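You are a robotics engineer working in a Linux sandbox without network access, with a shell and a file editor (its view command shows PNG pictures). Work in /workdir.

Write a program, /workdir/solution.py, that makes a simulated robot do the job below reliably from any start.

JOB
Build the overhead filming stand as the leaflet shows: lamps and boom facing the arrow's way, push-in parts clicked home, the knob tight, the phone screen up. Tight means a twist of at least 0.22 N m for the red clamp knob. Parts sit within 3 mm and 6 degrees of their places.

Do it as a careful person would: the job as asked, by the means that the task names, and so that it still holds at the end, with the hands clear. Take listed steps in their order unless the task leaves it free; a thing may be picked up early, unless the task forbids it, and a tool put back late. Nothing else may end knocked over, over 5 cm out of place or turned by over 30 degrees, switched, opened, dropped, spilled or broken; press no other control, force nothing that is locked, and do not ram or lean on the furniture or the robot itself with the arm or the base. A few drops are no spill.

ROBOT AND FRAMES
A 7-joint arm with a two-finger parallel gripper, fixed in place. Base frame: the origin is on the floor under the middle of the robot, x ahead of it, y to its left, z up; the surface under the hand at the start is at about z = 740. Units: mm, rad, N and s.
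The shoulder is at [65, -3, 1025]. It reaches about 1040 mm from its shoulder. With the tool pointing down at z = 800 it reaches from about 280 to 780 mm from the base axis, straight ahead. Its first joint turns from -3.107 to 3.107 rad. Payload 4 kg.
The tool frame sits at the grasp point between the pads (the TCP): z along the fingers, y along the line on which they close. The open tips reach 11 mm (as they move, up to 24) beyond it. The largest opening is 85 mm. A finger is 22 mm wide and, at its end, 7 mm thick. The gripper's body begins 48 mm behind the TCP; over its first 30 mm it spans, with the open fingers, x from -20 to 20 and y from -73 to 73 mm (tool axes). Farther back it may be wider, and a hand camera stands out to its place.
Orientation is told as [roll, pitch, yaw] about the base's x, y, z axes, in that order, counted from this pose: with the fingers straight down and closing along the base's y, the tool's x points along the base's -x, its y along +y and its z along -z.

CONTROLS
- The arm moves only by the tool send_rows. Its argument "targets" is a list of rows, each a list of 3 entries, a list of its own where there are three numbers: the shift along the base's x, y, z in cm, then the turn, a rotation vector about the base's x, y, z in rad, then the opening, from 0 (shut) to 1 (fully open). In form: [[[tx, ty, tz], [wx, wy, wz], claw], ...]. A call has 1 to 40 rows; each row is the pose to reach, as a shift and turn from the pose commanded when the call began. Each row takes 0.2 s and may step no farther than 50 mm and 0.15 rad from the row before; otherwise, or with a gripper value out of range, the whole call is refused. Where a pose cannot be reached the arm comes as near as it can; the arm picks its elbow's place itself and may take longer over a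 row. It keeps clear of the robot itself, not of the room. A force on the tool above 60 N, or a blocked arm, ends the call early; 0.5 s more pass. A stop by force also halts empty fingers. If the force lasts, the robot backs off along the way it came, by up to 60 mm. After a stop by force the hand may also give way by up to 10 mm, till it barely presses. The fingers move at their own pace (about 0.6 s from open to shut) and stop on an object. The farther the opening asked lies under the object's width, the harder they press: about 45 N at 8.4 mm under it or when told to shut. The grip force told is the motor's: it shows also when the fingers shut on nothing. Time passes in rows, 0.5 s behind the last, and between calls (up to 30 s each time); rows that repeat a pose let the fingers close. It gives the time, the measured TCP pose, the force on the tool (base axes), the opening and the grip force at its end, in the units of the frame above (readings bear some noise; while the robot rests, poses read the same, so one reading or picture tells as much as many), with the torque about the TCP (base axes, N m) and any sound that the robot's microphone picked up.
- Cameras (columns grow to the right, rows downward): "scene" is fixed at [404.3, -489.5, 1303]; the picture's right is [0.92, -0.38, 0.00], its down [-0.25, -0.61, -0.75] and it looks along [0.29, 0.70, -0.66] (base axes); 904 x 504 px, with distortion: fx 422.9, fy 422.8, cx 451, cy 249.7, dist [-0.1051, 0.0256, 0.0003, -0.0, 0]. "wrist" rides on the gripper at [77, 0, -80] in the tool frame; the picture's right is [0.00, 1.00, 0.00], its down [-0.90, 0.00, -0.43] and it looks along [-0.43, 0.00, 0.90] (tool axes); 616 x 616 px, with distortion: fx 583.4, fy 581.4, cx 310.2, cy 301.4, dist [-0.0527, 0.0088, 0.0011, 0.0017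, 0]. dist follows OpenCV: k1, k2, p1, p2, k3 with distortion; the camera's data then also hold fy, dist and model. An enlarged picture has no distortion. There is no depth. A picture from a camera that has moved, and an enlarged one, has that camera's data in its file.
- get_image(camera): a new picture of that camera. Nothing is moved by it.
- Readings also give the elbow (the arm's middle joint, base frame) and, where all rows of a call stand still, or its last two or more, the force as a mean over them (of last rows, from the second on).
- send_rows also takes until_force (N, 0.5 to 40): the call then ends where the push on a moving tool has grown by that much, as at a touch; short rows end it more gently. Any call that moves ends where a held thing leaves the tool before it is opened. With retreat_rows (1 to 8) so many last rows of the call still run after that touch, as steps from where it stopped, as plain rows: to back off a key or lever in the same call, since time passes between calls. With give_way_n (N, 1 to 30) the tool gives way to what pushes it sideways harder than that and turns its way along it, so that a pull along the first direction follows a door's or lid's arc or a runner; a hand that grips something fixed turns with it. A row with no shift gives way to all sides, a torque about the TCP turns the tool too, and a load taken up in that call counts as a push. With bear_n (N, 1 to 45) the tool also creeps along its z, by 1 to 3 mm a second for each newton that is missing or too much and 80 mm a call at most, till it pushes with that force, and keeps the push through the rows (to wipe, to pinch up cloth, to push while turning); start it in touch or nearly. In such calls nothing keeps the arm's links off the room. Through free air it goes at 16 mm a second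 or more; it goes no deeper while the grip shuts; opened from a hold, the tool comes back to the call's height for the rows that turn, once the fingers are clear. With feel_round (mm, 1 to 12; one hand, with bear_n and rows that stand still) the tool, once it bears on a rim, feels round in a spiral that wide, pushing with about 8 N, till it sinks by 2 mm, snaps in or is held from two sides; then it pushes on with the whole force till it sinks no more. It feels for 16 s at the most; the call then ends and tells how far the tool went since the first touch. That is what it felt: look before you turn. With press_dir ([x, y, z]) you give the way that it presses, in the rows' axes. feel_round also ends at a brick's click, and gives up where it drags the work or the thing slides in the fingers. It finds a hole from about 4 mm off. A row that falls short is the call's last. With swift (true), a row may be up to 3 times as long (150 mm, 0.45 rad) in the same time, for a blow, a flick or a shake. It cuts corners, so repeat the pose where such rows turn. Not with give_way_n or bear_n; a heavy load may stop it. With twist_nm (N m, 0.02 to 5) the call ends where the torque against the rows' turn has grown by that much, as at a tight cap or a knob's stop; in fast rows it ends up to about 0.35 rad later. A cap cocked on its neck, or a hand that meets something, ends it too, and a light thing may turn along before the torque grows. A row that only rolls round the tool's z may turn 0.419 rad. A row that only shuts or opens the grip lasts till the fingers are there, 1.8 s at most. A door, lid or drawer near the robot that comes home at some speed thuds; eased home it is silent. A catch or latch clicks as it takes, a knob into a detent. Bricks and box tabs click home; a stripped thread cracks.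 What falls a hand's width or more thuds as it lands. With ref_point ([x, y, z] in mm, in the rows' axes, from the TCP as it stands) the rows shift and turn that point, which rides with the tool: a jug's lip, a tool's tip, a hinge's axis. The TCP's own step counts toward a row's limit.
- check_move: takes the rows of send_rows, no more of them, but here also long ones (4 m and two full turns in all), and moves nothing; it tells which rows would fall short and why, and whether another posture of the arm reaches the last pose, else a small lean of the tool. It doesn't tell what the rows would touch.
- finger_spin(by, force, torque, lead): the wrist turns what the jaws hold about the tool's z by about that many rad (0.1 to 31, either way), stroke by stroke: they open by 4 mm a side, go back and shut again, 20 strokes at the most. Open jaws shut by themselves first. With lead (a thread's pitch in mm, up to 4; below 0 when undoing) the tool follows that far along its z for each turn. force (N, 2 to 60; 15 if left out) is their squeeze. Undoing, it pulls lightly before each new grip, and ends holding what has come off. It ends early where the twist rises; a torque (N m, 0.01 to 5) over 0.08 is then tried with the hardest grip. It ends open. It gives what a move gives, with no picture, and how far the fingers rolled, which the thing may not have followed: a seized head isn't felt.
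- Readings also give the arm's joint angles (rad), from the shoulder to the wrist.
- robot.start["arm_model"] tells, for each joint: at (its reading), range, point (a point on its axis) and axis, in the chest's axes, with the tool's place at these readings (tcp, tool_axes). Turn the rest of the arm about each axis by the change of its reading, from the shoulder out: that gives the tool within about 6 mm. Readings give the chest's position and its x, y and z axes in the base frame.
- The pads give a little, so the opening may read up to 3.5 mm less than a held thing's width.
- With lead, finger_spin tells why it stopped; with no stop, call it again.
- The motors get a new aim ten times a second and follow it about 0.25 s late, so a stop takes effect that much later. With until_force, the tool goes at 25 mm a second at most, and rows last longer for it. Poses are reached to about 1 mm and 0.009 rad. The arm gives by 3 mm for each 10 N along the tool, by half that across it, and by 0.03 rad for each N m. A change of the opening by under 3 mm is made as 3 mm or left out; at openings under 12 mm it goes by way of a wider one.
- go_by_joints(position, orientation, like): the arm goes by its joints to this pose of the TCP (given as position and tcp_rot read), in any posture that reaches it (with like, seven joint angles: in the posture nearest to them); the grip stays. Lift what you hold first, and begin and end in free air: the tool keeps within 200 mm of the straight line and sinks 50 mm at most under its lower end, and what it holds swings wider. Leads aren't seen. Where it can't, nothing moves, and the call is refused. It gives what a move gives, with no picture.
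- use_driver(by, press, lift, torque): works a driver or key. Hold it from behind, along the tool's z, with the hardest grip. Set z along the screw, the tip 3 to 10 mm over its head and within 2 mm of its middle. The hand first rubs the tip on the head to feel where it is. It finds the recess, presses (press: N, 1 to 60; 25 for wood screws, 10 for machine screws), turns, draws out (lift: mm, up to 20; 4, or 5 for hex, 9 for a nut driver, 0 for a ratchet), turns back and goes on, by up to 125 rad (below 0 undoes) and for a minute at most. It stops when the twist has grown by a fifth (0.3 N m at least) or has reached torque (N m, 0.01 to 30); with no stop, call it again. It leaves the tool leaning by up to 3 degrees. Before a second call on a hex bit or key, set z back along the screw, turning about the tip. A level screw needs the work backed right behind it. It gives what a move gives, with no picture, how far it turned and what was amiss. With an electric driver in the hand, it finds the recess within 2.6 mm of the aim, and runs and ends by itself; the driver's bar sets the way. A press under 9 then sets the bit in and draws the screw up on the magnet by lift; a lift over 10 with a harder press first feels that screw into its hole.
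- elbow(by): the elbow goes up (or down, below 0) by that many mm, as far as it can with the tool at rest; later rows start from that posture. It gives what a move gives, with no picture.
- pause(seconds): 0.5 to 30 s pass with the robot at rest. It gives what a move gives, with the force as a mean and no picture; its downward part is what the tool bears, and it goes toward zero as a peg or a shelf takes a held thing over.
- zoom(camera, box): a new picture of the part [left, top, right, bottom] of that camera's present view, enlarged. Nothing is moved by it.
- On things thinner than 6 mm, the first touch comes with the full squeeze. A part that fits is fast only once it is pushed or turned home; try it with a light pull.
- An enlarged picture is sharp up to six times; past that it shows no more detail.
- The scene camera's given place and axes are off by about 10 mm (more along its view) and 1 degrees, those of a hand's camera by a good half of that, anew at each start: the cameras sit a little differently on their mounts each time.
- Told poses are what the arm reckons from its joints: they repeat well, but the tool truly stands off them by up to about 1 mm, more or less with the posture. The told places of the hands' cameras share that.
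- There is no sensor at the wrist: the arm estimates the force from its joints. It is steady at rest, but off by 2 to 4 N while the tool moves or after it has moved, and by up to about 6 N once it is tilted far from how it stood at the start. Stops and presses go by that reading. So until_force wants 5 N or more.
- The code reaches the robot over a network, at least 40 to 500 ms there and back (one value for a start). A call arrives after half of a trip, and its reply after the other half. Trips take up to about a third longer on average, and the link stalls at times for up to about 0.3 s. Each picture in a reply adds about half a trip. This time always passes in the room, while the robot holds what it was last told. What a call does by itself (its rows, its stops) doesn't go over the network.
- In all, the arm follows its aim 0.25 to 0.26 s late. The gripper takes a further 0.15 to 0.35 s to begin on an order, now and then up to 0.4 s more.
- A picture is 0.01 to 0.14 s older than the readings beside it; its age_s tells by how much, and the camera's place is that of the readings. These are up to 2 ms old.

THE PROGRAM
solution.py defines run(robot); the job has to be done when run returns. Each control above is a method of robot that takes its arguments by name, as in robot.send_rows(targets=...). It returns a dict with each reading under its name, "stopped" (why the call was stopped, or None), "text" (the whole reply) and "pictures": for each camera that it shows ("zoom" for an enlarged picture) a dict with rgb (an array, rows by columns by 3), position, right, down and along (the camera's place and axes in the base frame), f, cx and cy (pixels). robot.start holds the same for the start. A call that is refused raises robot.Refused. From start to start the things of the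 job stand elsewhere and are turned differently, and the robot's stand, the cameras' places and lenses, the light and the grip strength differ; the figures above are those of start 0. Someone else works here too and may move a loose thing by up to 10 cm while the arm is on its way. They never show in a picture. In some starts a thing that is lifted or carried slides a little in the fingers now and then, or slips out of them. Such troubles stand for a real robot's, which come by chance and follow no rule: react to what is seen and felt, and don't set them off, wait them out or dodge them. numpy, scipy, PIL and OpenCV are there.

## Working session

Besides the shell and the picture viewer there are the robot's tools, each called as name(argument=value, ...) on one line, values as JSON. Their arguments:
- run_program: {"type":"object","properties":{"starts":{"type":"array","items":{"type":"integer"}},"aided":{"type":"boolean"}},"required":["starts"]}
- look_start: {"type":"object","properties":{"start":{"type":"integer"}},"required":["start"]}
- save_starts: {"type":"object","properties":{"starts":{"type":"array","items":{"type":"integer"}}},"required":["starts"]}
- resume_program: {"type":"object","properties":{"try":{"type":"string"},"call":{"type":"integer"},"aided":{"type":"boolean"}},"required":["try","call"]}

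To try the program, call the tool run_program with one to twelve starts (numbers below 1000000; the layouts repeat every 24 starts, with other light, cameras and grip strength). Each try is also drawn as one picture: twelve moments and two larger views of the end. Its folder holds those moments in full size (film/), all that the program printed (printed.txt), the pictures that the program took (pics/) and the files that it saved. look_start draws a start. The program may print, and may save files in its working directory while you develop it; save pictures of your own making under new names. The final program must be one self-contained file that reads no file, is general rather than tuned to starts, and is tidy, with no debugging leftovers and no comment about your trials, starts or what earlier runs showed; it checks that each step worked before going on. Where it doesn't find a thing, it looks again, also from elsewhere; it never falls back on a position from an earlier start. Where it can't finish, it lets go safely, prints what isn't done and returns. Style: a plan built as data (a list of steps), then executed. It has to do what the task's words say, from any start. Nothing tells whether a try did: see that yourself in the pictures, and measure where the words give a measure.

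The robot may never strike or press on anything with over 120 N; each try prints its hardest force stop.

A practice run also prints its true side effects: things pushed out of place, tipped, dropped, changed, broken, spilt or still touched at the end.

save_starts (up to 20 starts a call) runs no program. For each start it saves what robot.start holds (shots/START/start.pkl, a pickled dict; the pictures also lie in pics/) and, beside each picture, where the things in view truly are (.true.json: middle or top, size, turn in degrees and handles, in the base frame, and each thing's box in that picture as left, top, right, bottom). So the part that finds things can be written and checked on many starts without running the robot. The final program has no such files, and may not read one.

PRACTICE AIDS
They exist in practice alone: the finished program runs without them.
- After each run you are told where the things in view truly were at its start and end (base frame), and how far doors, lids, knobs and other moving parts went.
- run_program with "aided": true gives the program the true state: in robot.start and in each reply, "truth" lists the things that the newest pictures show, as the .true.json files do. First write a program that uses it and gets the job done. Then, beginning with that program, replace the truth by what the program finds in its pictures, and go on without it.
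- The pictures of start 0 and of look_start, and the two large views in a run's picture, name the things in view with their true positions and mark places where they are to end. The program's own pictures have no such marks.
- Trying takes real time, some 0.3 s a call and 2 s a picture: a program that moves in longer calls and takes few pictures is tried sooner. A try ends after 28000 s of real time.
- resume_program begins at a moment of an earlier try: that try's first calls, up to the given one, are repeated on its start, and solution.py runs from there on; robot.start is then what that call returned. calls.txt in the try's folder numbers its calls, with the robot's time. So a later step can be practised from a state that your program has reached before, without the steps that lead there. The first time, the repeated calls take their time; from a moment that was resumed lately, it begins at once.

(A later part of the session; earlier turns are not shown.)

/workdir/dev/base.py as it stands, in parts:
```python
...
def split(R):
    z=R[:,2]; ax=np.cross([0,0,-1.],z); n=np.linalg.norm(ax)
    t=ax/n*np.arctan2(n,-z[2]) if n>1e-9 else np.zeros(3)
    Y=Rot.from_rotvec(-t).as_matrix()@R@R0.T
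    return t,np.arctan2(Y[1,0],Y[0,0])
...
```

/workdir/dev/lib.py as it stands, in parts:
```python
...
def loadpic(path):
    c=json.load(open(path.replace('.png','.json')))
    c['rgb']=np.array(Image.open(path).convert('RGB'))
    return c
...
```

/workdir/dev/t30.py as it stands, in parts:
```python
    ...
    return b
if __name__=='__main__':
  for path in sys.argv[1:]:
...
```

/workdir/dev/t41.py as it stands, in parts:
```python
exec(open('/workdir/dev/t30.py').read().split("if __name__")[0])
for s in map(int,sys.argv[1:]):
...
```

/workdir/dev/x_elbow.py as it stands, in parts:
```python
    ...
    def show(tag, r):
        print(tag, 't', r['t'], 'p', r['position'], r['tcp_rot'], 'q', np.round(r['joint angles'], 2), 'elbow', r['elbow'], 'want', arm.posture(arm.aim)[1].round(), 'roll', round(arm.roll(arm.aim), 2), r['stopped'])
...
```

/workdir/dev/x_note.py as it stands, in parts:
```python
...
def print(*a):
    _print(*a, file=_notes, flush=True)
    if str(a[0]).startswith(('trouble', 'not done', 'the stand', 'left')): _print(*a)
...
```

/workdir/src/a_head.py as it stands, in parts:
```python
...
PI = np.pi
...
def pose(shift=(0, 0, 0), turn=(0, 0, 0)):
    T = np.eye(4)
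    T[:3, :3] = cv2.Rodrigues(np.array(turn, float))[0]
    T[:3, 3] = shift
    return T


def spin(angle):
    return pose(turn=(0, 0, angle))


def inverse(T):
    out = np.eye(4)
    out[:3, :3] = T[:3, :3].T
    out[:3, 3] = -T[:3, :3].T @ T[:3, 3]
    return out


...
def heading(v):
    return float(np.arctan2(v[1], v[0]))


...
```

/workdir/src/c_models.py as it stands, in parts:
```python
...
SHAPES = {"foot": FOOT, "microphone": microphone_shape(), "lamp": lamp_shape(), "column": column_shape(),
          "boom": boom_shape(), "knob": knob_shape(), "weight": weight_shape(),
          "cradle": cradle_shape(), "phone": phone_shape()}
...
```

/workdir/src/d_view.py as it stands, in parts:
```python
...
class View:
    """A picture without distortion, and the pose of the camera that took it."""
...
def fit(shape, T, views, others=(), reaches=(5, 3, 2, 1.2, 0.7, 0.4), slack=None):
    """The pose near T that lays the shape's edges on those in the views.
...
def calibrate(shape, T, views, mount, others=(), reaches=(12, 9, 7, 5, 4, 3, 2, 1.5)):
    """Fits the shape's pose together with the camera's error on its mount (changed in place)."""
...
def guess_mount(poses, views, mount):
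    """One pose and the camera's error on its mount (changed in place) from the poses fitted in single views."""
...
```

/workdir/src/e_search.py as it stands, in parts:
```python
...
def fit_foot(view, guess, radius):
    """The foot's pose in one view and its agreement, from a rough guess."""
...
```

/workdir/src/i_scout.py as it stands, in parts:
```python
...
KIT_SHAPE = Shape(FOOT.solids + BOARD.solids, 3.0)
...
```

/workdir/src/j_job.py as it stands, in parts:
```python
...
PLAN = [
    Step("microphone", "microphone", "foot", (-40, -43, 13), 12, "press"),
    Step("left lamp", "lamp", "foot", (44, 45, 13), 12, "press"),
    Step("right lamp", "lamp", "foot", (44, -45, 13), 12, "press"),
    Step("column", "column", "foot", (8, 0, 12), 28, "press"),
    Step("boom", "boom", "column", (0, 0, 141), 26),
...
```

run_program(starts=[133,134,135,136,137,138,139,140,141,142,143,144])

```text
start 133: the program ran to its end; ended at 987 s after 480 calls; force stops 0; side effects: none; picture: runs/042_start133/film.png
truly, at the start (base frame, mm): steel counterweight middle [566.0, 111.0, 756.0], turned 119.0 degrees; steel counterweight middle [492.0, 163.0, 747.0], turned -90.0 degrees; wooden boom middle [762.0, -194.0, 776.0], turned 89.0 degrees; red phone middle [605.0, -335.0, 762.0], turned -90.0 degrees; small fill lamp middle [713.0, 216.0, 795.0], turned -113.0 degrees; small fill lamp middle [785.0, 305.0, 786.0], turned -29.0 degrees; small microphone middle [667.0, 145.0, 791.0], turned 67.0 degrees; square column middle [735.0, 10.0, 833.0], turned -35.0 degrees; red clamp knob middle [583.0, 206.0, 756.0], turned -164.0 degrees; yellow phone cradle middle [599.0, -170.0, 761.0], turned 132.0 degrees; blue iron foot middle [625.0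, -7.0, 769.0], turned -90.0 degrees
truly, at the end (base frame, mm): steel counterweight middle [627.0, 51.0, 943.0], turned 132.0 degrees; steel counterweight middle [627.0, 51.0, 929.0], turned -88.0 degrees; wooden boom middle [626.0, -39.0, 929.0], turned -90.0 degrees; red phone middle [625.0, -118.0, 931.0], turned -91.0 degrees; small fill lamp middle [671.0, -51.0, 808.0], turned -90.0 degrees; small fill lamp middle [581.0, -51.0, 808.0], turned -90.0 degrees; small microphone middle [583.0, 33.0, 804.0], turned 56.0 degrees; square column middle [626.0, -15.0, 845.0], turned 0.0 degrees; red clamp knob middle [626.0, -15.0, 929.0], turned -63.0 degrees; yellow phone cradle middle [626.0, -119.0, 922.0], turned 90.0 degrees; blue iron foot middle [626.0, -7.0, 769.0], turned -90.0 degrees
the stand is built

start 134: the program ran to its end; ended at 863 s after 444 calls; force stops 0; side effects: none; picture: runs/042_start134/film.png
truly, at the start (base frame, mm): steel counterweight middle [526.0, 133.0, 756.0], turned 83.0 degrees; steel counterweight middle [456.0, 206.0, 753.0], turned -2.0 degrees; wooden boom middle [690.0, -254.0, 776.0], turned -90.0 degrees; red phone middle [555.0, -335.0, 762.0], turned -90.0 degrees; small fill lamp middle [699.0, 213.0, 795.0], turned 65.0 degrees; small fill lamp middle [670.0, 255.0, 796.0], turned -90.0 degrees; small microphone middle [713.0, -13.0, 791.0], turned -74.0 degrees; square column middle [613.0, -157.0, 833.0], turned 28.0 degrees; red clamp knob middle [585.0, 195.0, 756.0], turned -90.0 degrees; yellow phone cradle middle [461.0, -182.0, 760.0], turned -89.0 degrees; blue iron foot middle [575.0, -7.0, 769.0], turned -90.0 degrees; filming stand parts board middle [595.0, -45.0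, 756.0], turned -90.0 degrees
truly, at the end (base frame, mm): steel counterweight middle [577.0, 51.0, 929.0], turned 75.0 degrees; steel counterweight middle [577.0, 51.0, 943.0], turned 2.0 degrees; wooden boom middle [576.0, -38.0, 929.0], turned -90.0 degrees; red phone middle [576.0, -118.0, 931.0], turned -90.0 degrees; small fill lamp middle [531.0, -51.0, 808.0], turned -90.0 degrees; small fill lamp middle [621.0, -51.0, 808.0], turned -90.0 degrees; small microphone middle [533.0, 33.0, 804.0], turned -62.0 degrees; square column middle [576.0, -15.0, 845.0], turned 0.0 degrees; red clamp knob middle [576.0, -15.0, 929.0], turned -8.0 degrees; yellow phone cradle middle [576.0, -118.0, 922.0], turned -90.0 degrees; blue iron foot middle [576.0, -7.0, 769.0], turned -90.0 degrees
the stand is built

start 135: the program ran to its end; ended at 917 s after 489 calls; force stops 0; side effects: none; picture: runs/042_start135/film.png
truly, at the start (base frame, mm): steel counterweight middle [580.0, 100.0, 756.0], turned 144.0 degrees; steel counterweight middle [556.0, 174.0, 756.0], turned 174.0 degrees; wooden boom middle [695.0, -167.0, 776.0], turned -165.0 degrees; red phone middle [605.0, -335.0, 762.0], turned -90.0 degrees; small fill lamp middle [688.0, 196.0, 795.0], turned 180.0 degrees; small fill lamp middle [787.0, 265.0, 786.0], turned -5.0 degrees; small microphone middle [758.0, 53.0, 791.0], turned -99.0 degrees; square column middle [742.0, -51.0, 833.0], turned 173.0 degrees; red clamp knob middle [627.0, 190.0, 756.0], turned 158.0 degrees; yellow phone cradle middle [482.0, -203.0, 752.0], turned -157.0 degrees; blue iron foot middle [625.0, -7.0, 769.0], turned -90.0 degrees; filming stand parts board middle [645.0, -45.0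, 756.0], turned -90.0 degrees
truly, at the end (base frame, mm): steel counterweight middle [626.0, 51.0, 929.0], turned 115.0 degrees; steel counterweight middle [626.0, 51.0, 943.0], turned -175.0 degrees; wooden boom middle [626.0, -38.0, 929.0], turned -90.0 degrees; red phone middle [625.0, -119.0, 931.0], turned -90.0 degrees; small fill lamp middle [671.0, -51.0, 808.0], turned -90.0 degrees; small fill lamp middle [581.0, -51.0, 808.0], turned -90.0 degrees; small microphone middle [583.0, 33.0, 804.0], turned -106.0 degrees; square column middle [626.0, -15.0, 845.0], turned 90.0 degrees; red clamp knob middle [626.0, -15.0, 929.0], turned -126.0 degrees; yellow phone cradle middle [625.0, -118.0, 922.0], turned -90.0 degrees; blue iron foot middle [626.0, -7.0, 769.0], turned -90.0 degrees
trouble: the weight slipped
trouble: the knob is not where it was
the stand is built

start 136: the program ran to its end; ended at 961 s after 456 calls; force stops 0; side effects: none; picture: runs/042_start136/film.png
truly, at the start (base frame, mm): steel counterweight middle [575.0, 39.0, 756.0], turned 179.0 degrees; steel counterweight middle [359.0, 286.0, 747.0], turned -180.0 degrees; wooden boom middle [706.0, -93.0, 776.0], turned 73.0 degrees; red phone middle [555.0, -185.0, 762.0], turned -90.0 degrees; small fill lamp middle [699.0, 449.0, 795.0], turned -26.0 degrees; small fill lamp middle [616.0, 347.0, 795.0], turned -125.0 degrees; small microphone middle [701.0, 162.0, 791.0], turned -166.0 degrees; square column middle [711.0, 96.0, 833.0], turned 35.0 degrees; red clamp knob middle [533.0, 334.0, 756.0], turned 5.0 degrees; yellow phone cradle middle [555.0, -80.0, 762.0], turned -90.0 degrees; filming stand parts board middle [595.0, 105.0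, 756.0], turned -90.0 degrees; blue iron foot middle [575.0, 143.0, 769.0], turned -90.0 degrees
truly, at the end (base frame, mm): steel counterweight middle [576.0, 202.0, 943.0], turned 165.0 degrees; steel counterweight middle [576.0, 201.0, 929.0], turned -179.0 degrees; wooden boom middle [576.0, 112.0, 929.0], turned -90.0 degrees; red phone middle [576.0, 32.0, 931.0], turned -90.0 degrees; small fill lamp middle [531.0, 100.0, 808.0], turned -90.0 degrees; small fill lamp middle [621.0, 99.0, 808.0], turned -90.0 degrees; small microphone middle [533.0, 184.0, 804.0], turned -157.0 degrees; square column middle [576.0, 135.0, 845.0], turned 0.0 degrees; red clamp knob middle [576.0, 135.0, 929.0], turned 79.0 degrees; yellow phone cradle middle [575.0, 32.0, 922.0], turned -90.0 degrees; blue iron foot middle [576.0, 144.0, 769.0], turned -90.0 degrees
the stand is built

start 137: the program ran to its end; ended at 932 s after 464 calls; force stops 0; side effects: none; picture: runs/042_start137/film.png
truly, at the start (base frame, mm): steel counterweight middle [513.0, 197.0, 756.0], turned 127.0 degrees; steel counterweight middle [445.0, 218.0, 747.0], turned -119.0 degrees; wooden boom middle [690.0, -204.0, 776.0], turned -90.0 degrees; red phone middle [555.0, -285.0, 762.0], turned -90.0 degrees; small fill lamp middle [691.0, 371.0, 786.0], turned 161.0 degrees; small fill lamp middle [737.0, 366.0, 786.0], turned 27.0 degrees; small microphone middle [691.0, 130.0, 791.0], turned 173.0 degrees; square column middle [736.0, -33.0, 824.0], turned 175.0 degrees; red clamp knob middle [543.0, 258.0, 756.0], turned 176.0 degrees; yellow phone cradle middle [570.0, -126.0, 761.0], turned -179.0 degrees; blue iron foot middle [575.0, 43.0, 769.0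], turned -90.0 degrees
truly, at the end (base frame, mm): steel counterweight middle [576.0, 101.0, 929.0], turned 128.0 degrees; steel counterweight middle [576.0, 101.0, 943.0], turned -123.0 degrees; wooden boom middle [576.0, 12.0, 929.0], turned -90.0 degrees; red phone middle [576.0, -68.0, 931.0], turned -90.0 degrees; small fill lamp middle [621.0, 0.0, 808.0], turned -90.0 degrees; small fill lamp middle [531.0, 0.0, 808.0], turned -90.0 degrees; small microphone middle [533.0, 84.0, 804.0], turned 177.0 degrees; square column middle [576.0, 35.0, 845.0], turned -180.0 degrees; red clamp knob middle [576.0, 35.0, 929.0], turned -98.0 degrees; yellow phone cradle middle [576.0, -68.0, 922.0], turned -90.0 degrees; blue iron foot middle [576.0, 44.0, 769.0], turned -90.0 degrees
the stand is built

start 138: the program ran to its end; ended at 1299 s after 574 calls; force stops 0; side effects: none; picture: runs/042_start138/film.png
truly, at the start (base frame, mm): steel counterweight middle [360.0, 291.0, 747.0], turned -132.0 degrees; steel counterweight middle [495.0, 274.0, 756.0], turned 30.0 degrees; wooden boom middle [690.0, -204.0, 776.0], turned -90.0 degrees; red phone middle [555.0, -285.0, 762.0], turned -90.0 degrees; small fill lamp middle [691.0, 236.0, 795.0], turned 164.0 degrees; small fill lamp middle [684.0, 336.0, 795.0], turned 128.0 degrees; small microphone middle [636.0, 164.0, 791.0], turned -92.0 degrees; square column middle [696.0, 53.0, 833.0], turned -158.0 degrees; red clamp knob middle [585.0, 245.0, 756.0], turned -90.0 degrees; yellow phone cradle middle [550.0, -113.0, 761.0], turned 93.0 degrees
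truly, at the end (base frame, mm): steel counterweight middle [576.0, 101.0, 943.0], turned 123.0 degrees; steel counterweight middle [576.0, 101.0, 929.0], turned 29.0 degrees; wooden boom middle [575.0, 12.0, 929.0], turned -90.0 degrees; red phone middle [575.0, -68.0, 931.0], turned -90.0 degrees; small fill lamp middle [621.0, 0.0, 808.0], turned -90.0 degrees; small fill lamp middle [531.0, 0.0, 808.0], turned -90.0 degrees; small microphone middle [533.0, 84.0, 804.0], turned -80.0 degrees; square column middle [576.0, 35.0, 845.0], turned 180.0 degrees; red clamp knob middle [576.0, 35.0, 929.0], turned -5.0 degrees; yellow phone cradle middle [575.0, -68.0, 922.0], turned 90.0 degrees; blue iron foot middle [576.0, 44.0, 769.0], turned -90.0 degrees
trouble: the weight slipped
trouble: the weight slipped
trouble: the fingers closed to 0.0 mm on the cradle
the stand is built

start 139: the program ran to its end; ended at 999 s after 497 calls; force stops 0; side effects: none; picture: runs/042_start139/film.png
truly, at the start (base frame, mm): steel counterweight middle [394.0, 195.0, 747.0], turned -48.0 degrees; steel counterweight middle [510.0, 196.0, 756.0], turned 139.0 degrees; wooden boom middle [683.0, -167.0, 776.0], turned -91.0 degrees; red phone middle [555.0, -285.0, 762.0], turned -90.0 degrees; small fill lamp middle [670.0, 240.0, 796.0], turned -90.0 degrees; small fill lamp middle [739.0, 340.0, 786.0], turned -131.0 degrees; small microphone middle [734.0, 138.0, 782.0], turned 82.0 degrees; square column middle [684.0, 27.0, 833.0], turned -110.0 degrees; red clamp knob middle [564.0, 266.0, 756.0], turned -112.0 degrees; yellow phone cradle middle [535.0, -101.0, 761.0], turned -85.0 degrees; blue iron foot middle [575.0, 43.0, 769.0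], turned -90.0 degrees; filming stand parts board middle [595.0, 5.0, 756.0], turned -90.0 degrees
truly, at the end (base frame, mm): steel counterweight middle [576.0, 101.0, 943.0], turned -52.0 degrees; steel counterweight middle [576.0, 102.0, 929.0], turned 149.0 degrees; wooden boom middle [575.0, 12.0, 929.0], turned -91.0 degrees; red phone middle [574.0, -68.0, 931.0], turned -91.0 degrees; small fill lamp middle [620.0, -1.0, 808.0], turned -90.0 degrees; small fill lamp middle [530.0, 0.0, 808.0], turned -90.0 degrees; small microphone middle [533.0, 84.0, 804.0], turned 69.0 degrees; square column middle [576.0, 36.0, 845.0], turned -90.0 degrees; red clamp knob middle [576.0, 35.0, 929.0], turned -43.0 degrees; yellow phone cradle middle [574.0, -68.0, 922.0], turned 89.0 degrees; blue iron foot middle [576.0, 44.0, 769.0], turned -90.0 degrees
trouble: the fingers closed to 0.0 mm on the weight
the stand is built

start 140: the program ran to its end; ended at 1056 s after 448 calls; force stops 0; side effects: none; picture: runs/042_start140/film.png
truly, at the start (base frame, mm): steel counterweight middle [472.0, 96.0, 756.0], turned -34.0 degrees; steel counterweight middle [440.0, 170.0, 747.0], turned 23.0 degrees; wooden boom middle [711.0, -221.0, 776.0], turned 105.0 degrees; red phone middle [555.0, -335.0, 762.0], turned -90.0 degrees; small fill lamp middle [670.0, 190.0, 796.0], turned -90.0 degrees; small fill lamp middle [713.0, 235.0, 795.0], turned -110.0 degrees; small microphone middle [694.0, 71.0, 791.0], turned 23.0 degrees; square column middle [599.0, -151.0, 833.0], turned -117.0 degrees; red clamp knob middle [554.0, 101.0, 756.0], turned -172.0 degrees; yellow phone cradle middle [441.0, -167.0, 752.0], turned -164.0 degrees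; filming stand parts board middle [595.0, -45.0, 756.0], turned -90.0 degrees; blue iron foot middle [575.0, -7.0, 769.0], turned -90.0 degrees
truly, at the end (base frame, mm): steel counterweight middle [575.0, 51.0, 929.0], turned -37.0 degrees; steel counterweight middle [575.0, 51.0, 943.0], turned 21.0 degrees; wooden boom middle [575.0, -39.0, 929.0], turned -90.0 degrees; red phone middle [574.0, -119.0, 931.0], turned -90.0 degrees; small fill lamp middle [620.0, -51.0, 808.0], turned -91.0 degrees; small fill lamp middle [530.0, -51.0, 808.0], turned -90.0 degrees; small microphone middle [532.0, 33.0, 804.0], turned 20.0 degrees; square column middle [575.0, -15.0, 845.0], turned -90.0 degrees; red clamp knob middle [575.0, -15.0, 929.0], turned -91.0 degrees; yellow phone cradle middle [574.0, -119.0, 922.0], turned -90.0 degrees; blue iron foot middle [575.0, -7.0, 769.0], turned -90.0 degrees
the stand is built

start 141: the program ran to its end; ended at 1046 s after 522 calls; force stops 0; side effects: none; picture: runs/042_start141/film.png
truly, at the start (base frame, mm): steel counterweight middle [569.0, 265.0, 756.0], turned 61.0 degrees; steel counterweight middle [473.0, 137.0, 756.0], turned 145.0 degrees; wooden boom middle [702.0, -136.0, 776.0], turned -82.0 degrees; red phone middle [555.0, -285.0, 762.0], turned -90.0 degrees; small fill lamp middle [639.0, 253.0, 795.0], turned 56.0 degrees; small fill lamp middle [706.0, 274.0, 795.0], turned -135.0 degrees; small microphone middle [629.0, 203.0, 791.0], turned -4.0 degrees; square column middle [721.0, 46.0, 833.0], turned -55.0 degrees; red clamp knob middle [407.0, 226.0, 747.0], turned -74.0 degrees; yellow phone cradle middle [520.0, -106.0, 761.0], turned 23.0 degrees
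truly, at the end (base frame, mm): steel counterweight middle [577.0, 101.0, 943.0], turned 47.0 degrees; steel counterweight middle [577.0, 101.0, 929.0], turned 139.0 degrees; wooden boom middle [575.0, 11.0, 929.0], turned -91.0 degrees; red phone middle [573.0, -69.0, 931.0], turned -90.0 degrees; small fill lamp middle [531.0, -1.0, 808.0], turned -90.0 degrees; small fill lamp middle [621.0, -1.0, 808.0], turned -90.0 degrees; small microphone middle [533.0, 83.0, 804.0], turned -18.0 degrees; square column middle [576.0, 35.0, 845.0], turned -91.0 degrees; red clamp knob middle [576.0, 35.0, 929.0], turned 18.0 degrees; yellow phone cradle middle [573.0, -69.0, 922.0], turned 89.0 degrees; blue iron foot middle [576.0, 43.0, 769.0], turned -90.0 degrees
trouble: the weight slipped
trouble: the cradle slipped
the stand is built

start 142: the program ran to its end; ended at 895 s after 475 calls; force stops 0; side effects: none; picture: runs/042_start142/film.png
truly, at the start (base frame, mm): steel counterweight middle [494.0, 88.0, 756.0], turned 13.0 degrees; steel counterweight middle [596.0, 148.0, 756.0], turned 176.0 degrees; wooden boom middle [690.0, -304.0, 776.0], turned -90.0 degrees; red phone middle [555.0, -385.0, 762.0], turned -90.0 degrees; small fill lamp middle [722.0, 163.0, 795.0], turned -24.0 degrees; small fill lamp middle [668.0, 171.0, 795.0], turned -105.0 degrees; small microphone middle [730.0, 88.0, 782.0], turned 11.0 degrees; square column middle [697.0, -150.0, 833.0], turned 94.0 degrees; red clamp knob middle [451.0, 147.0, 752.0], turned 9.0 degrees; yellow phone cradle middle [525.0, -229.0, 761.0], turned -129.0 degrees; blue iron foot middle [575.0, -57.0, 769.0], turned -90.0 degrees; filming stand parts board middle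 [595.0, -95.0, 756.0], turned -90.0 degrees; filming stand leaflet middle [869.0, -148.0, 873.0], turned -90.0 degrees
truly, at the end (base frame, mm): steel counterweight middle [575.0, 1.0, 943.0], turned 28.0 degrees; steel counterweight middle [575.0, 1.0, 929.0], turned 180.0 degrees; wooden boom middle [576.0, -89.0, 929.0], turned -90.0 degrees; red phone middle [576.0, -169.0, 931.0], turned -90.0 degrees; small fill lamp middle [531.0, -101.0, 808.0], turned -90.0 degrees; small fill lamp middle [621.0, -101.0, 808.0], turned -90.0 degrees; small microphone middle [533.0, -17.0, 804.0], turned 13.0 degrees; square column middle [576.0, -65.0, 845.0], turned 90.0 degrees; red clamp knob middle [576.0, -65.0, 929.0], turned 86.0 degrees; yellow phone cradle middle [576.0, -169.0, 922.0], turned -90.0 degrees; blue iron foot middle [576.0, -57.0, 769.0], turned -90.0 degrees
trouble: the fingers closed to 0.0 mm on the weight
the stand is built

start 143: the program ran to its end; ended at 1191 s after 561 calls; force stops 0; side effects: none; picture: runs/042_start143/film.png
truly, at the start (base frame, mm): steel counterweight middle [585.0, -32.0, 756.0], turned -101.0 degrees; steel counterweight middle [388.0, 310.0, 747.0], turned 55.0 degrees; wooden boom middle [740.0, -154.0, 776.0], turned -90.0 degrees; red phone middle [605.0, -235.0, 762.0], turned -90.0 degrees; small fill lamp middle [657.0, 291.0, 795.0], turned 21.0 degrees; small fill lamp middle [764.0, 391.0, 795.0], turned -171.0 degrees; small microphone middle [718.0, 117.0, 791.0], turned 13.0 degrees; square column middle [674.0, 216.0, 833.0], turned -42.0 degrees; red clamp knob middle [580.0, 315.0, 756.0], turned -140.0 degrees; yellow phone cradle middle [498.0, -112.0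, 756.0], turned -167.0 degrees; blue iron foot middle [625.0, 93.0, 769.0], turned -90.0 degrees; filming stand parts board middle [645.0, 55.0, 756.0], turned -90.0 degrees
truly, at the end (base frame, mm): steel counterweight middle [626.0, 150.0, 929.0], turned -103.0 degrees; steel counterweight middle [626.0, 150.0, 943.0], turned 69.0 degrees; wooden boom middle [625.0, 61.0, 929.0], turned -91.0 degrees; red phone middle [624.0, -19.0, 931.0], turned -91.0 degrees; small fill lamp middle [670.0, 49.0, 808.0], turned -90.0 degrees; small fill lamp middle [580.0, 49.0, 808.0], turned -90.0 degrees; small microphone middle [582.0, 133.0, 804.0], turned 22.0 degrees; square column middle [625.0, 85.0, 845.0], turned -90.0 degrees; red clamp knob middle [625.0, 85.0, 929.0], turned -65.0 degrees; yellow phone cradle middle [624.0, -19.0, 922.0], turned -91.0 degrees; blue iron foot middle [625.0, 93.0, 769.0], turned -90.0 degrees
trouble: the column slipped
trouble: the weight slipped
the stand is built

start 144: the program ran to its end; ended at 988 s after 468 calls; force stops 0; side effects: none; picture: runs/042_start144/film.png
truly, at the start (base frame, mm): steel counterweight middle [332.0, 153.0, 747.0], turned -160.0 degrees; steel counterweight middle [509.0, 234.0, 756.0], turned -91.0 degrees; wooden boom middle [721.0, -9.0, 776.0], turned 99.0 degrees; red phone middle [555.0, -235.0, 762.0], turned -90.0 degrees; small fill lamp middle [740.0, 416.0, 786.0], turned -15.0 degrees; small fill lamp middle [941.0, 284.0, 750.0], turned -1.0 degrees; small microphone middle [689.0, 189.0, 791.0], turned -54.0 degrees; square column middle [640.0, 247.0, 833.0], turned 60.0 degrees; red clamp knob middle [522.0, 325.0, 756.0], turned -1.0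 degrees; yellow phone cradle middle [449.0, -73.0, 752.0], turned 54.0 degrees; filming stand parts board middle [595.0, 55.0, 756.0], turned -90.0 degrees; blue iron foot middle [575.0, 93.0, 769.0], turned -90.0 degrees
truly, at the end (base frame, mm): steel counterweight middle [575.0, 152.0, 943.0], turned -171.0 degrees; steel counterweight middle [575.0, 152.0, 929.0], turned -86.0 degrees; wooden boom middle [575.0, 62.0, 929.0], turned -90.0 degrees; red phone middle [575.0, -18.0, 931.0], turned -90.0 degrees; small fill lamp middle [620.0, 50.0, 808.0], turned -90.0 degrees; small fill lamp middle [530.0, 50.0, 808.0], turned -90.0 degrees; small microphone middle [532.0, 134.0, 804.0], turned -67.0 degrees; square column middle [575.0, 86.0, 845.0], turned 90.0 degrees; red clamp knob middle [575.0, 86.0, 929.0], turned 83.0 degrees; yellow phone cradle middle [575.0, -18.0, 922.0], turned 90.0 degrees; blue iron foot middle [575.0, 94.0, 769.0], turned -90.0 degrees
the stand is built
```

```bash
cd /workdir; cp solution.py old/final_042.py; cp -r src old/src_042; ls runs/042_start141 | head -20; python3 - <<'EOF'
from PIL import Image
import glob
fs=[f'runs/042_start{n}/film.png' for n in range(133,145)]
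ims=[Image.open(f).crop((760,600,1160,1000)) for f in fs]
W=Image.new('RGB',(1600,1200))
for k,im in enumerate(ims): W.paste(im,(400*(k%4),400*(k//4)))
W.save('dev/m1.png')
EOF
for r in runs/040_start*; do echo $r $(grep -E "STEP [5-9]|(inspect|stand|host) boom" $r/notes.txt | sed -E 's/^(STEP [0-9]).*/| \1/; s/.*(inspect|stand|host) boom.*rpy \[ *[-0-9.]+ +[-0-9.]+ +([-0-9.]+) *\]/\2/'); done
```

```text
calls.txt
film
film.png
pics
printed.txt
solution.py
runs/040_start121 -89.8 | STEP 5 -90.4 | STEP 6 -90.4 -90.4 -90.4 -90.4 | STEP 7 -90.5 -90.4 -90.4 -90.4 | STEP 8 -90.5 -90.5 -90.4 -90.6 | STEP 9 -90.5 -90.4 -90.5
runs/040_start122 -90. | STEP 5 -90.4 | STEP 6 -90.3 -90.2 -90.3 -90.4 | STEP 7 -90.4 -90.4 -90.4 -90.3 | STEP 8 -90.4 -90.3 -90.2 -90.4 | STEP 9 -90.3
runs/040_start123 -89.9 | STEP 5 -90.3 | STEP 6 -90.3 -90.3 -90.4 -90.4 | STEP 7 -90.4 -90.4 -90.4 -90.3 | STEP 8 -90.4 -90.2 -90.2 -90.4 | STEP 9 -90.5
runs/040_start124 -90.1 | STEP 5 -90.6 | STEP 6 -90.7 -90.7 -90.7 -90.7 | STEP 7 -90.7 -90.7 -90.7 -90.6 | STEP 8 -90.7 -90.5 -90.4 -90.7 | STEP 9 -90.7
runs/040_start125 -89.8 | STEP 5 -90.4 | STEP 6 -90.4 -90.4 -90.4 -90.3 | STEP 7 -90.4 -90.3 -90.3 -90.3 | STEP 8 -90.4 -90.3 -90.3 -90.5 | STEP 9 -90.6
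runs/040_start126 179.8 | STEP 5 179.1 | STEP 6 179. 179. 179. 179.2 | STEP 7 179.2 179.3 179.3 179.2 | STEP 8 179.2 179.3 179.3 179.1 | STEP 9 179.
runs/040_start127 -89.8 | STEP 5 -90.3 | STEP 6 -90.3 -90.3 -90.3 -90.3 | STEP 7 -90.3 -90.3 -90.3 -90.3 | STEP 8 -90.3 -90.3 -90.2 -90.5 | STEP 9 -90.6
runs/040_start128 -90.2 | STEP 5 -90.7 | STEP 6 -90.7 -90.6 -90.7 -90.8 | STEP 7 -90.7 -90.7 -90.7 -90.7 | STEP 8 -90.6 -90.4 -90.2 -90.6 | STEP 9 -90.5
runs/040_start129 -89.9 | STEP 5 -90.5 | STEP 6 -90.5 -90.5 -90.5 -90.4 | STEP 7 -90.6 -90.7 -90.5 -90.6 -90.4 | STEP 8 -90.5 -90.3 -90.3 -90.4 | STEP 9 -90.5
runs/040_start130 -89.9 | STEP 5 -90.5 | STEP 6 -90.6 -90.5 -90.5 -90.5 | STEP 7 -90.7 -90.5 -90.5 -90.5 | STEP 8 -90.4 -90.4 -90.4 -90.5 | STEP 9 -90.5
runs/040_start131 -89.9 | STEP 5 -90.6 | STEP 6 -90.6 -90.6 -90.6 -90.4 | STEP 7 -90.6 -90.6 -90.5 -90.6 -90.5 | STEP 8 -90.6 -90.6 -90.6 -90.6 | STEP 9 -90.7
runs/040_start132 -89.8 | STEP 5 -90.2 | STEP 6 -90.2 -90.3 -90.3 -90.2 | STEP 7 -90.3 -90.3 -90.3 -90.2 | STEP 8 -90.2 -90.2 -90.4 -90.4 -90.2 -90.2 -90.3 | STEP 9 -90.3
```

View /workdir/runs/042_start141/film.png

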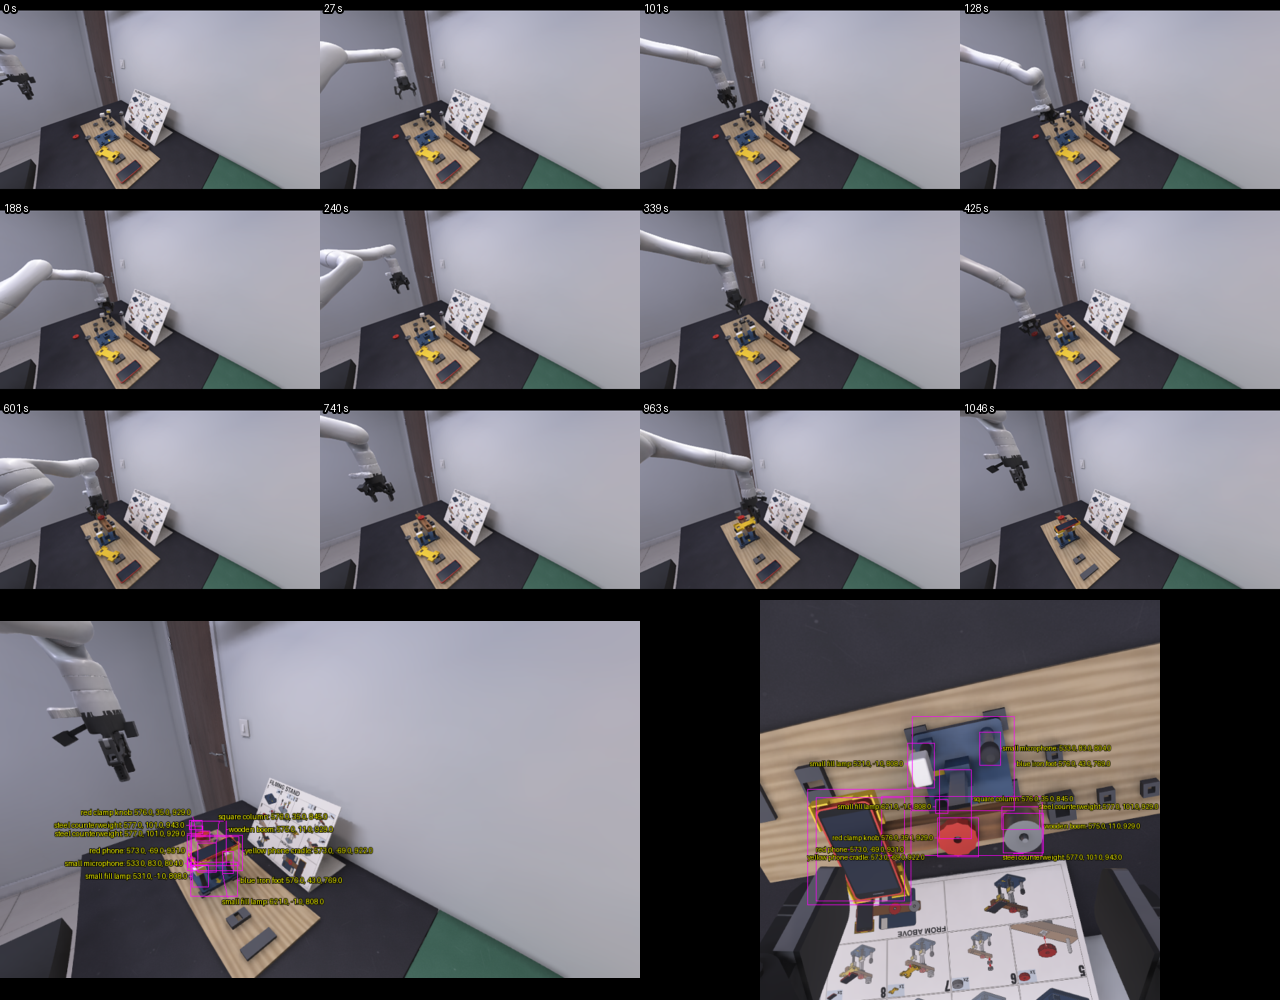

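View /workdir/dev/m1.png

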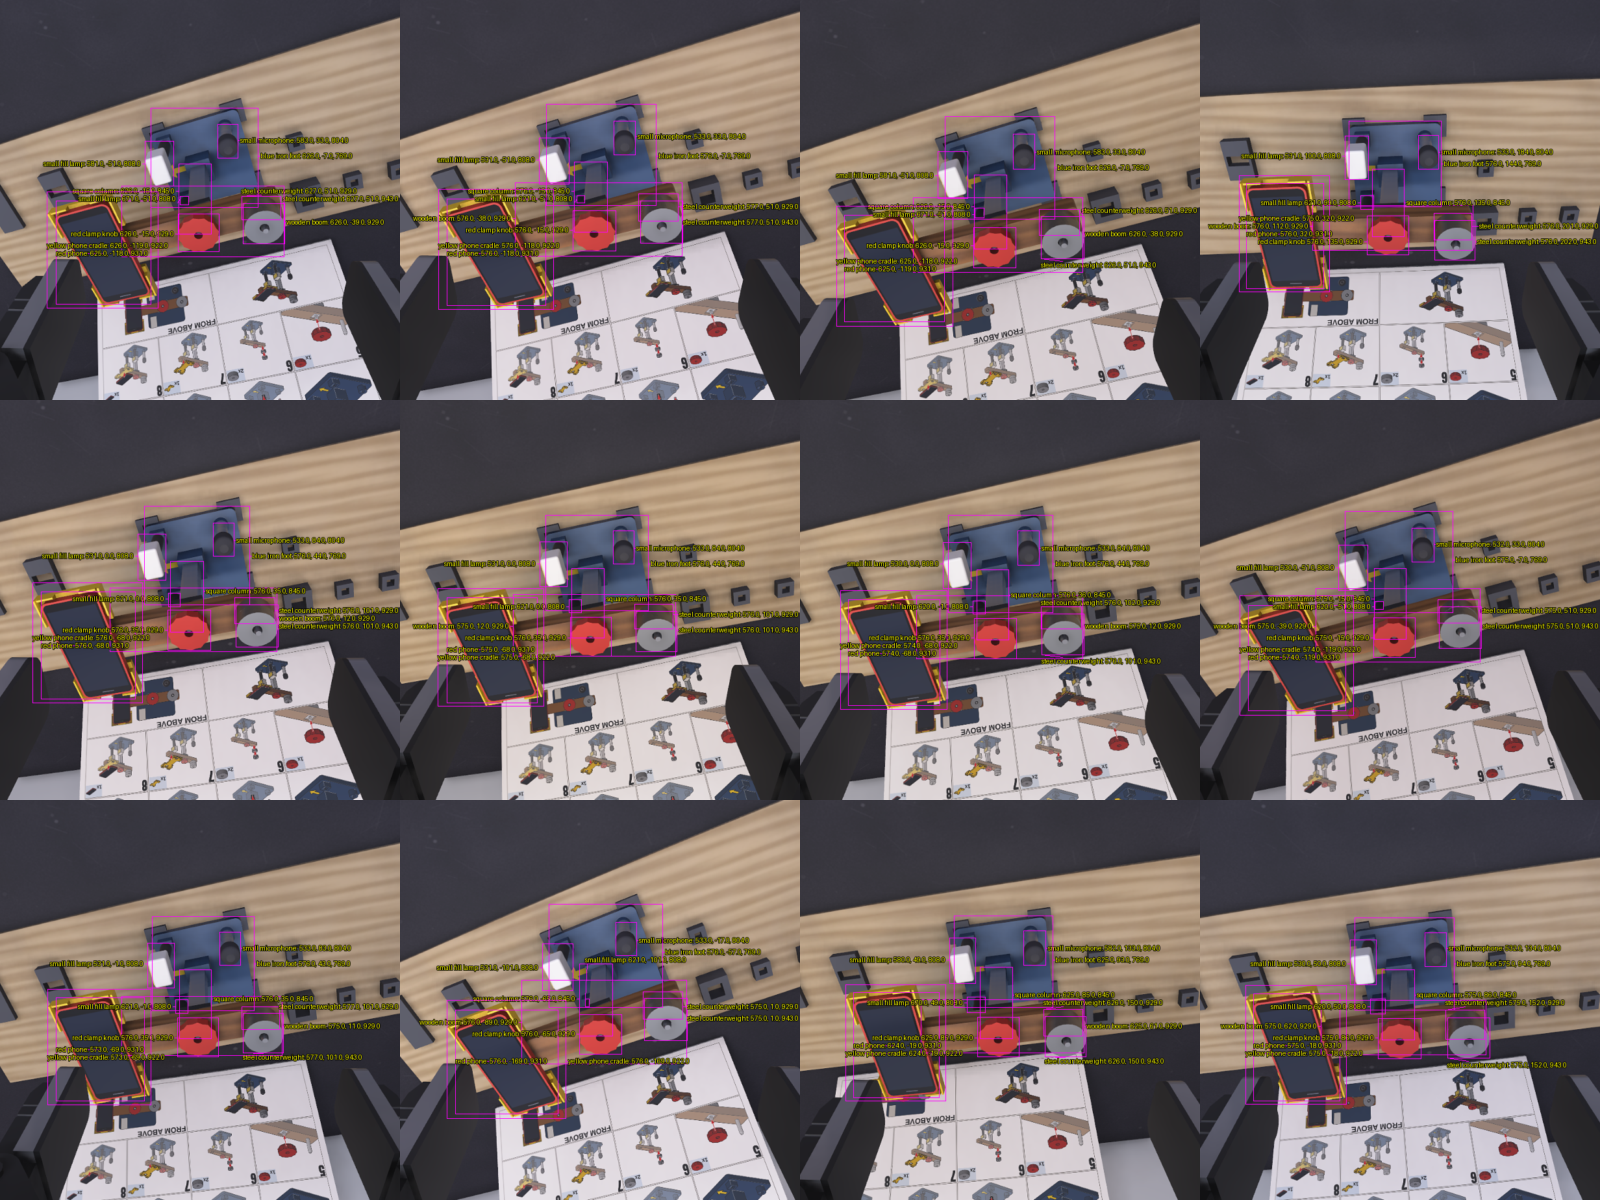

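```bash
cd /workdir; ls runs/042_start141/pics | wc -l; ls runs/042_start141/pics | tail -12; tail -8 runs/042_start141/calls.txt | cut -c1-200; cat dev/t30.py | head -3; cat dev/lib.py | head -50; f=$(ls runs/042_start141/pics/*.json | tail -1); cat $f
```

```text
260
552_wrist.json
552_wrist.png
558_zoom.json
558_zoom.png
561_zoom.json
561_zoom.png
564_zoom.json
564_zoom.png
568_wrist.json
568_wrist.png
570_wrist.json
570_wrist.png
515 1033.2 s send_rows
516 1034.8 s send_rows
517 1038.9 s send_rows
518 1039.0 s get_image
519 1042.4 s send_rows
520 1042.5 s get_image
521 1044.6 s send_rows
522 1046.2 s send_rows
exec(open('/workdir/dev/lib.py').read())
import time
def note(what,*a): print('  ',what,*[np.round(x,2) if isinstance(x,(float,np.ndarray)) else x for x in a])
import glob,json,pickle,sys,os
import numpy as np
np.set_printoptions(precision=3,suppress=True,linewidth=160)
from PIL import Image
for _f in sorted(glob.glob('/workdir/src/*.py')): exec(compile(open(_f).read(),_f,'exec'))
def loadpic(path):
    c=json.load(open(path.replace('.png','.json')))
    c['rgb']=np.array(Image.open(path).convert('RGB'))
    return c
def draw(view,items,others=(),scale=1,colour=(0,255,0),img=None):
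    im=cv2.resize(view.rgb,None,fx=scale,fy=scale,interpolation=cv2.INTER_CUBIC) if img is None else img
    for sh,T in items:
        p,a,s=visible_edges(sh,T,view,others,5000)
        if len(p)==0: continue
        for q in view.project(apply(T,p))[0]:
            cv2.circle(im,tuple(int(x) for x in np.round(((q+.5)*scale-.5)*16)),10,colour,-1,cv2.LINE_AA,4)
    return im
def sheet(ims,out,cols=3,w=None):
    if w: ims=[cv2.resize(i,(w,int(i.shape[0]*w/i.shape[1])),interpolation=cv2.INTER_AREA) for i in ims]
    H=max(i.shape[0] for i in ims);W=max(i.shape[1] for i in ims);n=(len(ims)+cols-1)//cols
    M=np.zeros((H*n,W*cols,3),np.uint8)
    for k,i in enumerate(ims): M[k//cols*H:k//cols*H+i.shape[0],k%cols*W:k%cols*W+i.shape[1]]=i
    Image.fromarray(M).save(out)
def show(T): return f"{T[:3,3].round(2)} rpy {Rotation.from_matrix(T[:3,:3]).as_euler('xyz',degrees=True).round(2)}"
def fitdims(make,dims,cases,free=None,reaches=(2,1.2,.7,.4,.3,.2,.2),others=(),slack=None):
    """cases: list of [T, views]; joint fit of dims and poses"""
    dims=dict(dims); free=free or list(dims); d0=dict(dims)
    for reach in reaches:
        sh=make(**dims)
        every=lambda s:[x for so in s.solids for x in (so,*so.holes)]
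        ends=lambda s:[np.vstack(c) for c in zip(*(x.edges[:2] for x in every(s)))]
        a,b=ends(sh); Ds=[]
        for k in free:
            a2,b2=ends(make(**{**dims,k:dims[k]+.01})); Ds.append(((a2-a)/.01,(b2-b)/.01))
        nf=len(free); n=nf+6*len(cases); A=np.zeros((n,n)); B=np.zeros(n)
        A[range(nf),range(nf)]=1/2.**2; B[:nf]=[(d0[k]-dims[k])/4 for k in free]
        for ci,c in enumerate(cases):
            T=c[0]; about=apply(T,sh.middle); o=nf+6*ci
            A[range(o,o+6),range(o,o+6)]+=1/np.array(c[2] if len(c)>2 else [10,10,10,.2,.2,.2])**2
            for v in c[1]:
                e=visible_edges(sh,T,v,others,3000)
                if len(e[0])<6: continue
                P,N,off,w=edge_terms(v,T,e,reach)
                u=(((e[0][:,None]-a)*(b-a)).sum(2)/((b-a)**2).sum(1).clip(1e-9)).clip(0,1)
                dist=np.linalg.norm(a+u[...,None]*(b-a)-e[0][:,None],axis=2); j=dist.argmin(1); u=u[np.arange(len(j)),j][:,None]
                J=np.zeros((len(P),n)); Nl=N@T[:3,:3]
                for i,(da,db) in enumerate(Ds): J[:,i]=((da[j]*(1-u)+db[j]*u)*Nl).sum(1)
                J[:,o:o+6]=slopes(P,N,about)
                A+=J.T@(J*w[:,None]); B+=J.T@(off*w)
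        x=np.linalg.solve(A,B); sd=np.sqrt(np.diag(np.linalg.inv(A)))
{"position": [372.3, 9.3, 1141.9], "right": [0.3603, 0.9329, -0.0017], "down": [0.6501, -0.2499, 0.7176], "along": [0.6689, -0.2596, -0.6965], "f": 583.4, "cx": 310.2, "cy": 301.4, "fy": 581.4, "dist": [-0.0527, 0.0088, 0.0011, 0.0017, 0], "model": "radial", "age_s": 0.034}
```

```bash
cd /workdir; cat > dev/t59.py <<'EOF'
exec(open('/workdir/dev/t30.py').read().split("if __name__")[0])
FEET={133:(625,-7),134:(575,-7),135:(625,-7),136:(575,143),137:(575,43),138:(575,43),139:(575,43),140:(575,-7),141:(575,43),142:(575,-57),143:(625,93),144:(575,93)}
def stand(foot):
    P={'foot':foot}
    for s in PLAN: P[s.name]=P[s.host]@pose(s.seat)
    return P
for n in map(int,sys.argv[2:]):
    r=f'runs/{sys.argv[1]}_start{n}'; pics=sorted(glob.glob(r+'/pics/*.png'),key=lambda p:int(os.path.basename(p).split('_')[0]))
    pics=[p for p in pics if 'scene' not in p]
    mount=np.eye(4); x,y=FEET[133+(n-133)%24]
    foot=pose((x,y,750))@spin(-PI/2)
    zooms=[p for p in pics if 'zoom' in p][:5]; i=pics.index(zooms[-1])
    V=[View(loadpic(p),mount) for p in zooms]
    foot=guess_mount([fit_foot(v,foot,40)[0] for v in V],V,mount)
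    V+=[View(loadpic(p),mount) for p in pics[i+1:i+10]]
    foot=calibrate(KIT_SHAPE,foot,V,mount)
    E=[View(loadpic(p),mount) for p in pics[-2:]]
    P=stand(foot); K={'foot':'foot',**{s.name:s.kind for s in PLAN}}
    for rep in range(2):
        for name in ('foot','column','boom','cradle','phone'):
            others=[(SHAPES[K[k]],T) for k,T in P.items() if k!=name]
            P[name]=fit(SHAPES[K[name]],P[name],E,others,(4,3,2,1.2,.8,.5),(np.eye(3),(3,3,1,.02,.02,.03)))
    N=stand(P['foot'])
    print(n,'foot',show(P['foot']),*[f"| {k} {(inverse(N[k])@P[k])[:3,3].round(1)} {np.degrees(heading((inverse(N[k])@P[k])[:3,0])):.1f}" for k in ('column','boom','cradle','phone')],flush=True)
EOF
export OMP_NUM_THREADS=1; python3 dev/t59.py 042 133 134 135 136 137 138 > dev/o1.txt 2>&1 & python3 dev/t59.py 042 139 140 141 142 143 144 > dev/o2.txt 2>&1; wait; cat dev/o1.txt dev/o2.txt
```

```text
133 foot [626.84  -7.35 749.92] rpy [  0.2    0.01 -89.98] | column [ 0.2 -2.1  1. ] 0.5 | boom [-0.3  0.8  0.7] -0.3 | cradle [-0.3 -0.3  1.4] -0.3 | phone [-0.6 -0.3  0.5] -0.6
134 foot [575.15  -4.89 750.43] rpy [  0.08   0.14 -89.89] | column [-0.  -2.   0.5] 0.1 | boom [0.9 0.8 0. ] -0.2 | cradle [-0.4  0.2  0.7] -0.1 | phone [-0.4  0.4 -0. ] -0.4
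135 foot [626.34  -7.28 749.87] rpy [  0.03   0.06 -90.13] | column [-0.3 -0.7  0.4] 1.1 | boom [0.3 0.3 0.5] -0.2 | cradle [-0.5 -0.5  1. ] -0.2 | phone [-0.2 -0.9  0.4] -0.4
136 foot [577.63 143.82 749.43] rpy [  0.37   0.1  -90.26] | column [ 0.3 -0.7  1.3] 0.5 | boom [-0.3  0.   1.1] -0.1 | cradle [-0.5  0.1  0.8] -0.0 | phone [-0.7  0.7  0.6] -0.2
137 foot [576.51  43.93 750.07] rpy [  0.06   0.16 -89.92] | column [ 0.5 -1.4  0.4] -0.1 | boom [0.1 0.4 0.3] -0.1 | cradle [-0.4  0.   1. ] -0.1 | phone [-0.6  0.1  0.2] -0.4
138 foot [575.81  42.58 749.2 ] rpy [  0.06   0.03 -90.11] | column [ 0.4 -0.6  1. ] -0.1 | boom [ 0.6 -0.2  0.9] -0.3 | cradle [-0.2 -1.   1.7] -0.3 | phone [-0.8 -0.4  0.9] -0.2
139 foot [574.92  44.1  749.68] rpy [  0.09   0.24 -90.21] | column [ 0.1 -1.3  0.6] 0.1 | boom [0.5 0.2 0.6] -0.6 | cradle [-0.5 -1.1  1.1] -0.8 | phone [-0.4 -1.2  0.3] -0.9
140 foot [576.33  -6.42 749.8 ] rpy [  0.33   0.14 -90.04] | column [-0.3 -0.8  0.9] 0.5 | boom [-0.1  0.6  0.5] -0.2 | cradle [-0.3 -0.2  1.2] -0.3 | phone [-0.4 -0.2  0.3] -0.5
141 foot [574.51  43.42 749.42] rpy [  0.2    0.02 -89.93] | column [-0.1 -0.5  0.3] -0.9 | boom [0.5 0.5 0.1] -1.3 | cradle [-0.1 -1.9  0.7] -0.6 | phone [-0.4 -1.6  0.2] -0.4
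142 foot [575.21 -56.28 749.48] rpy [ -0.01   0.05 -90.23] | column [ 0.1 -1.4  0.4] 0.1 | boom [-0.1  0.4  0.1] 0.5 | cradle [-0.2  0.7  0.6] -0.2 | phone [ 0.   1.1 -0.1] -0.0
143 foot [624.72  92.62 749.46] rpy [  0.2    0.18 -90.33] | column [0.4 0.1 1. ] 0.4 | boom [-0.5  0.6  0.6] -0.1 | cradle [-0.   0.5  1. ] -0.2 | phone [-0.6  0.3  0.4] -0.5
144 foot [576.69  94.86 749.43] rpy [  0.25   0.07 -90.15] | column [-0.2  1.3  1.1] 0.5 | boom [0.3 0.4 0.5] 0.1 | cradle [-0.7  0.7  1.2] 0.2 | phone [-0.7  0.4  0.5] 0.1
```

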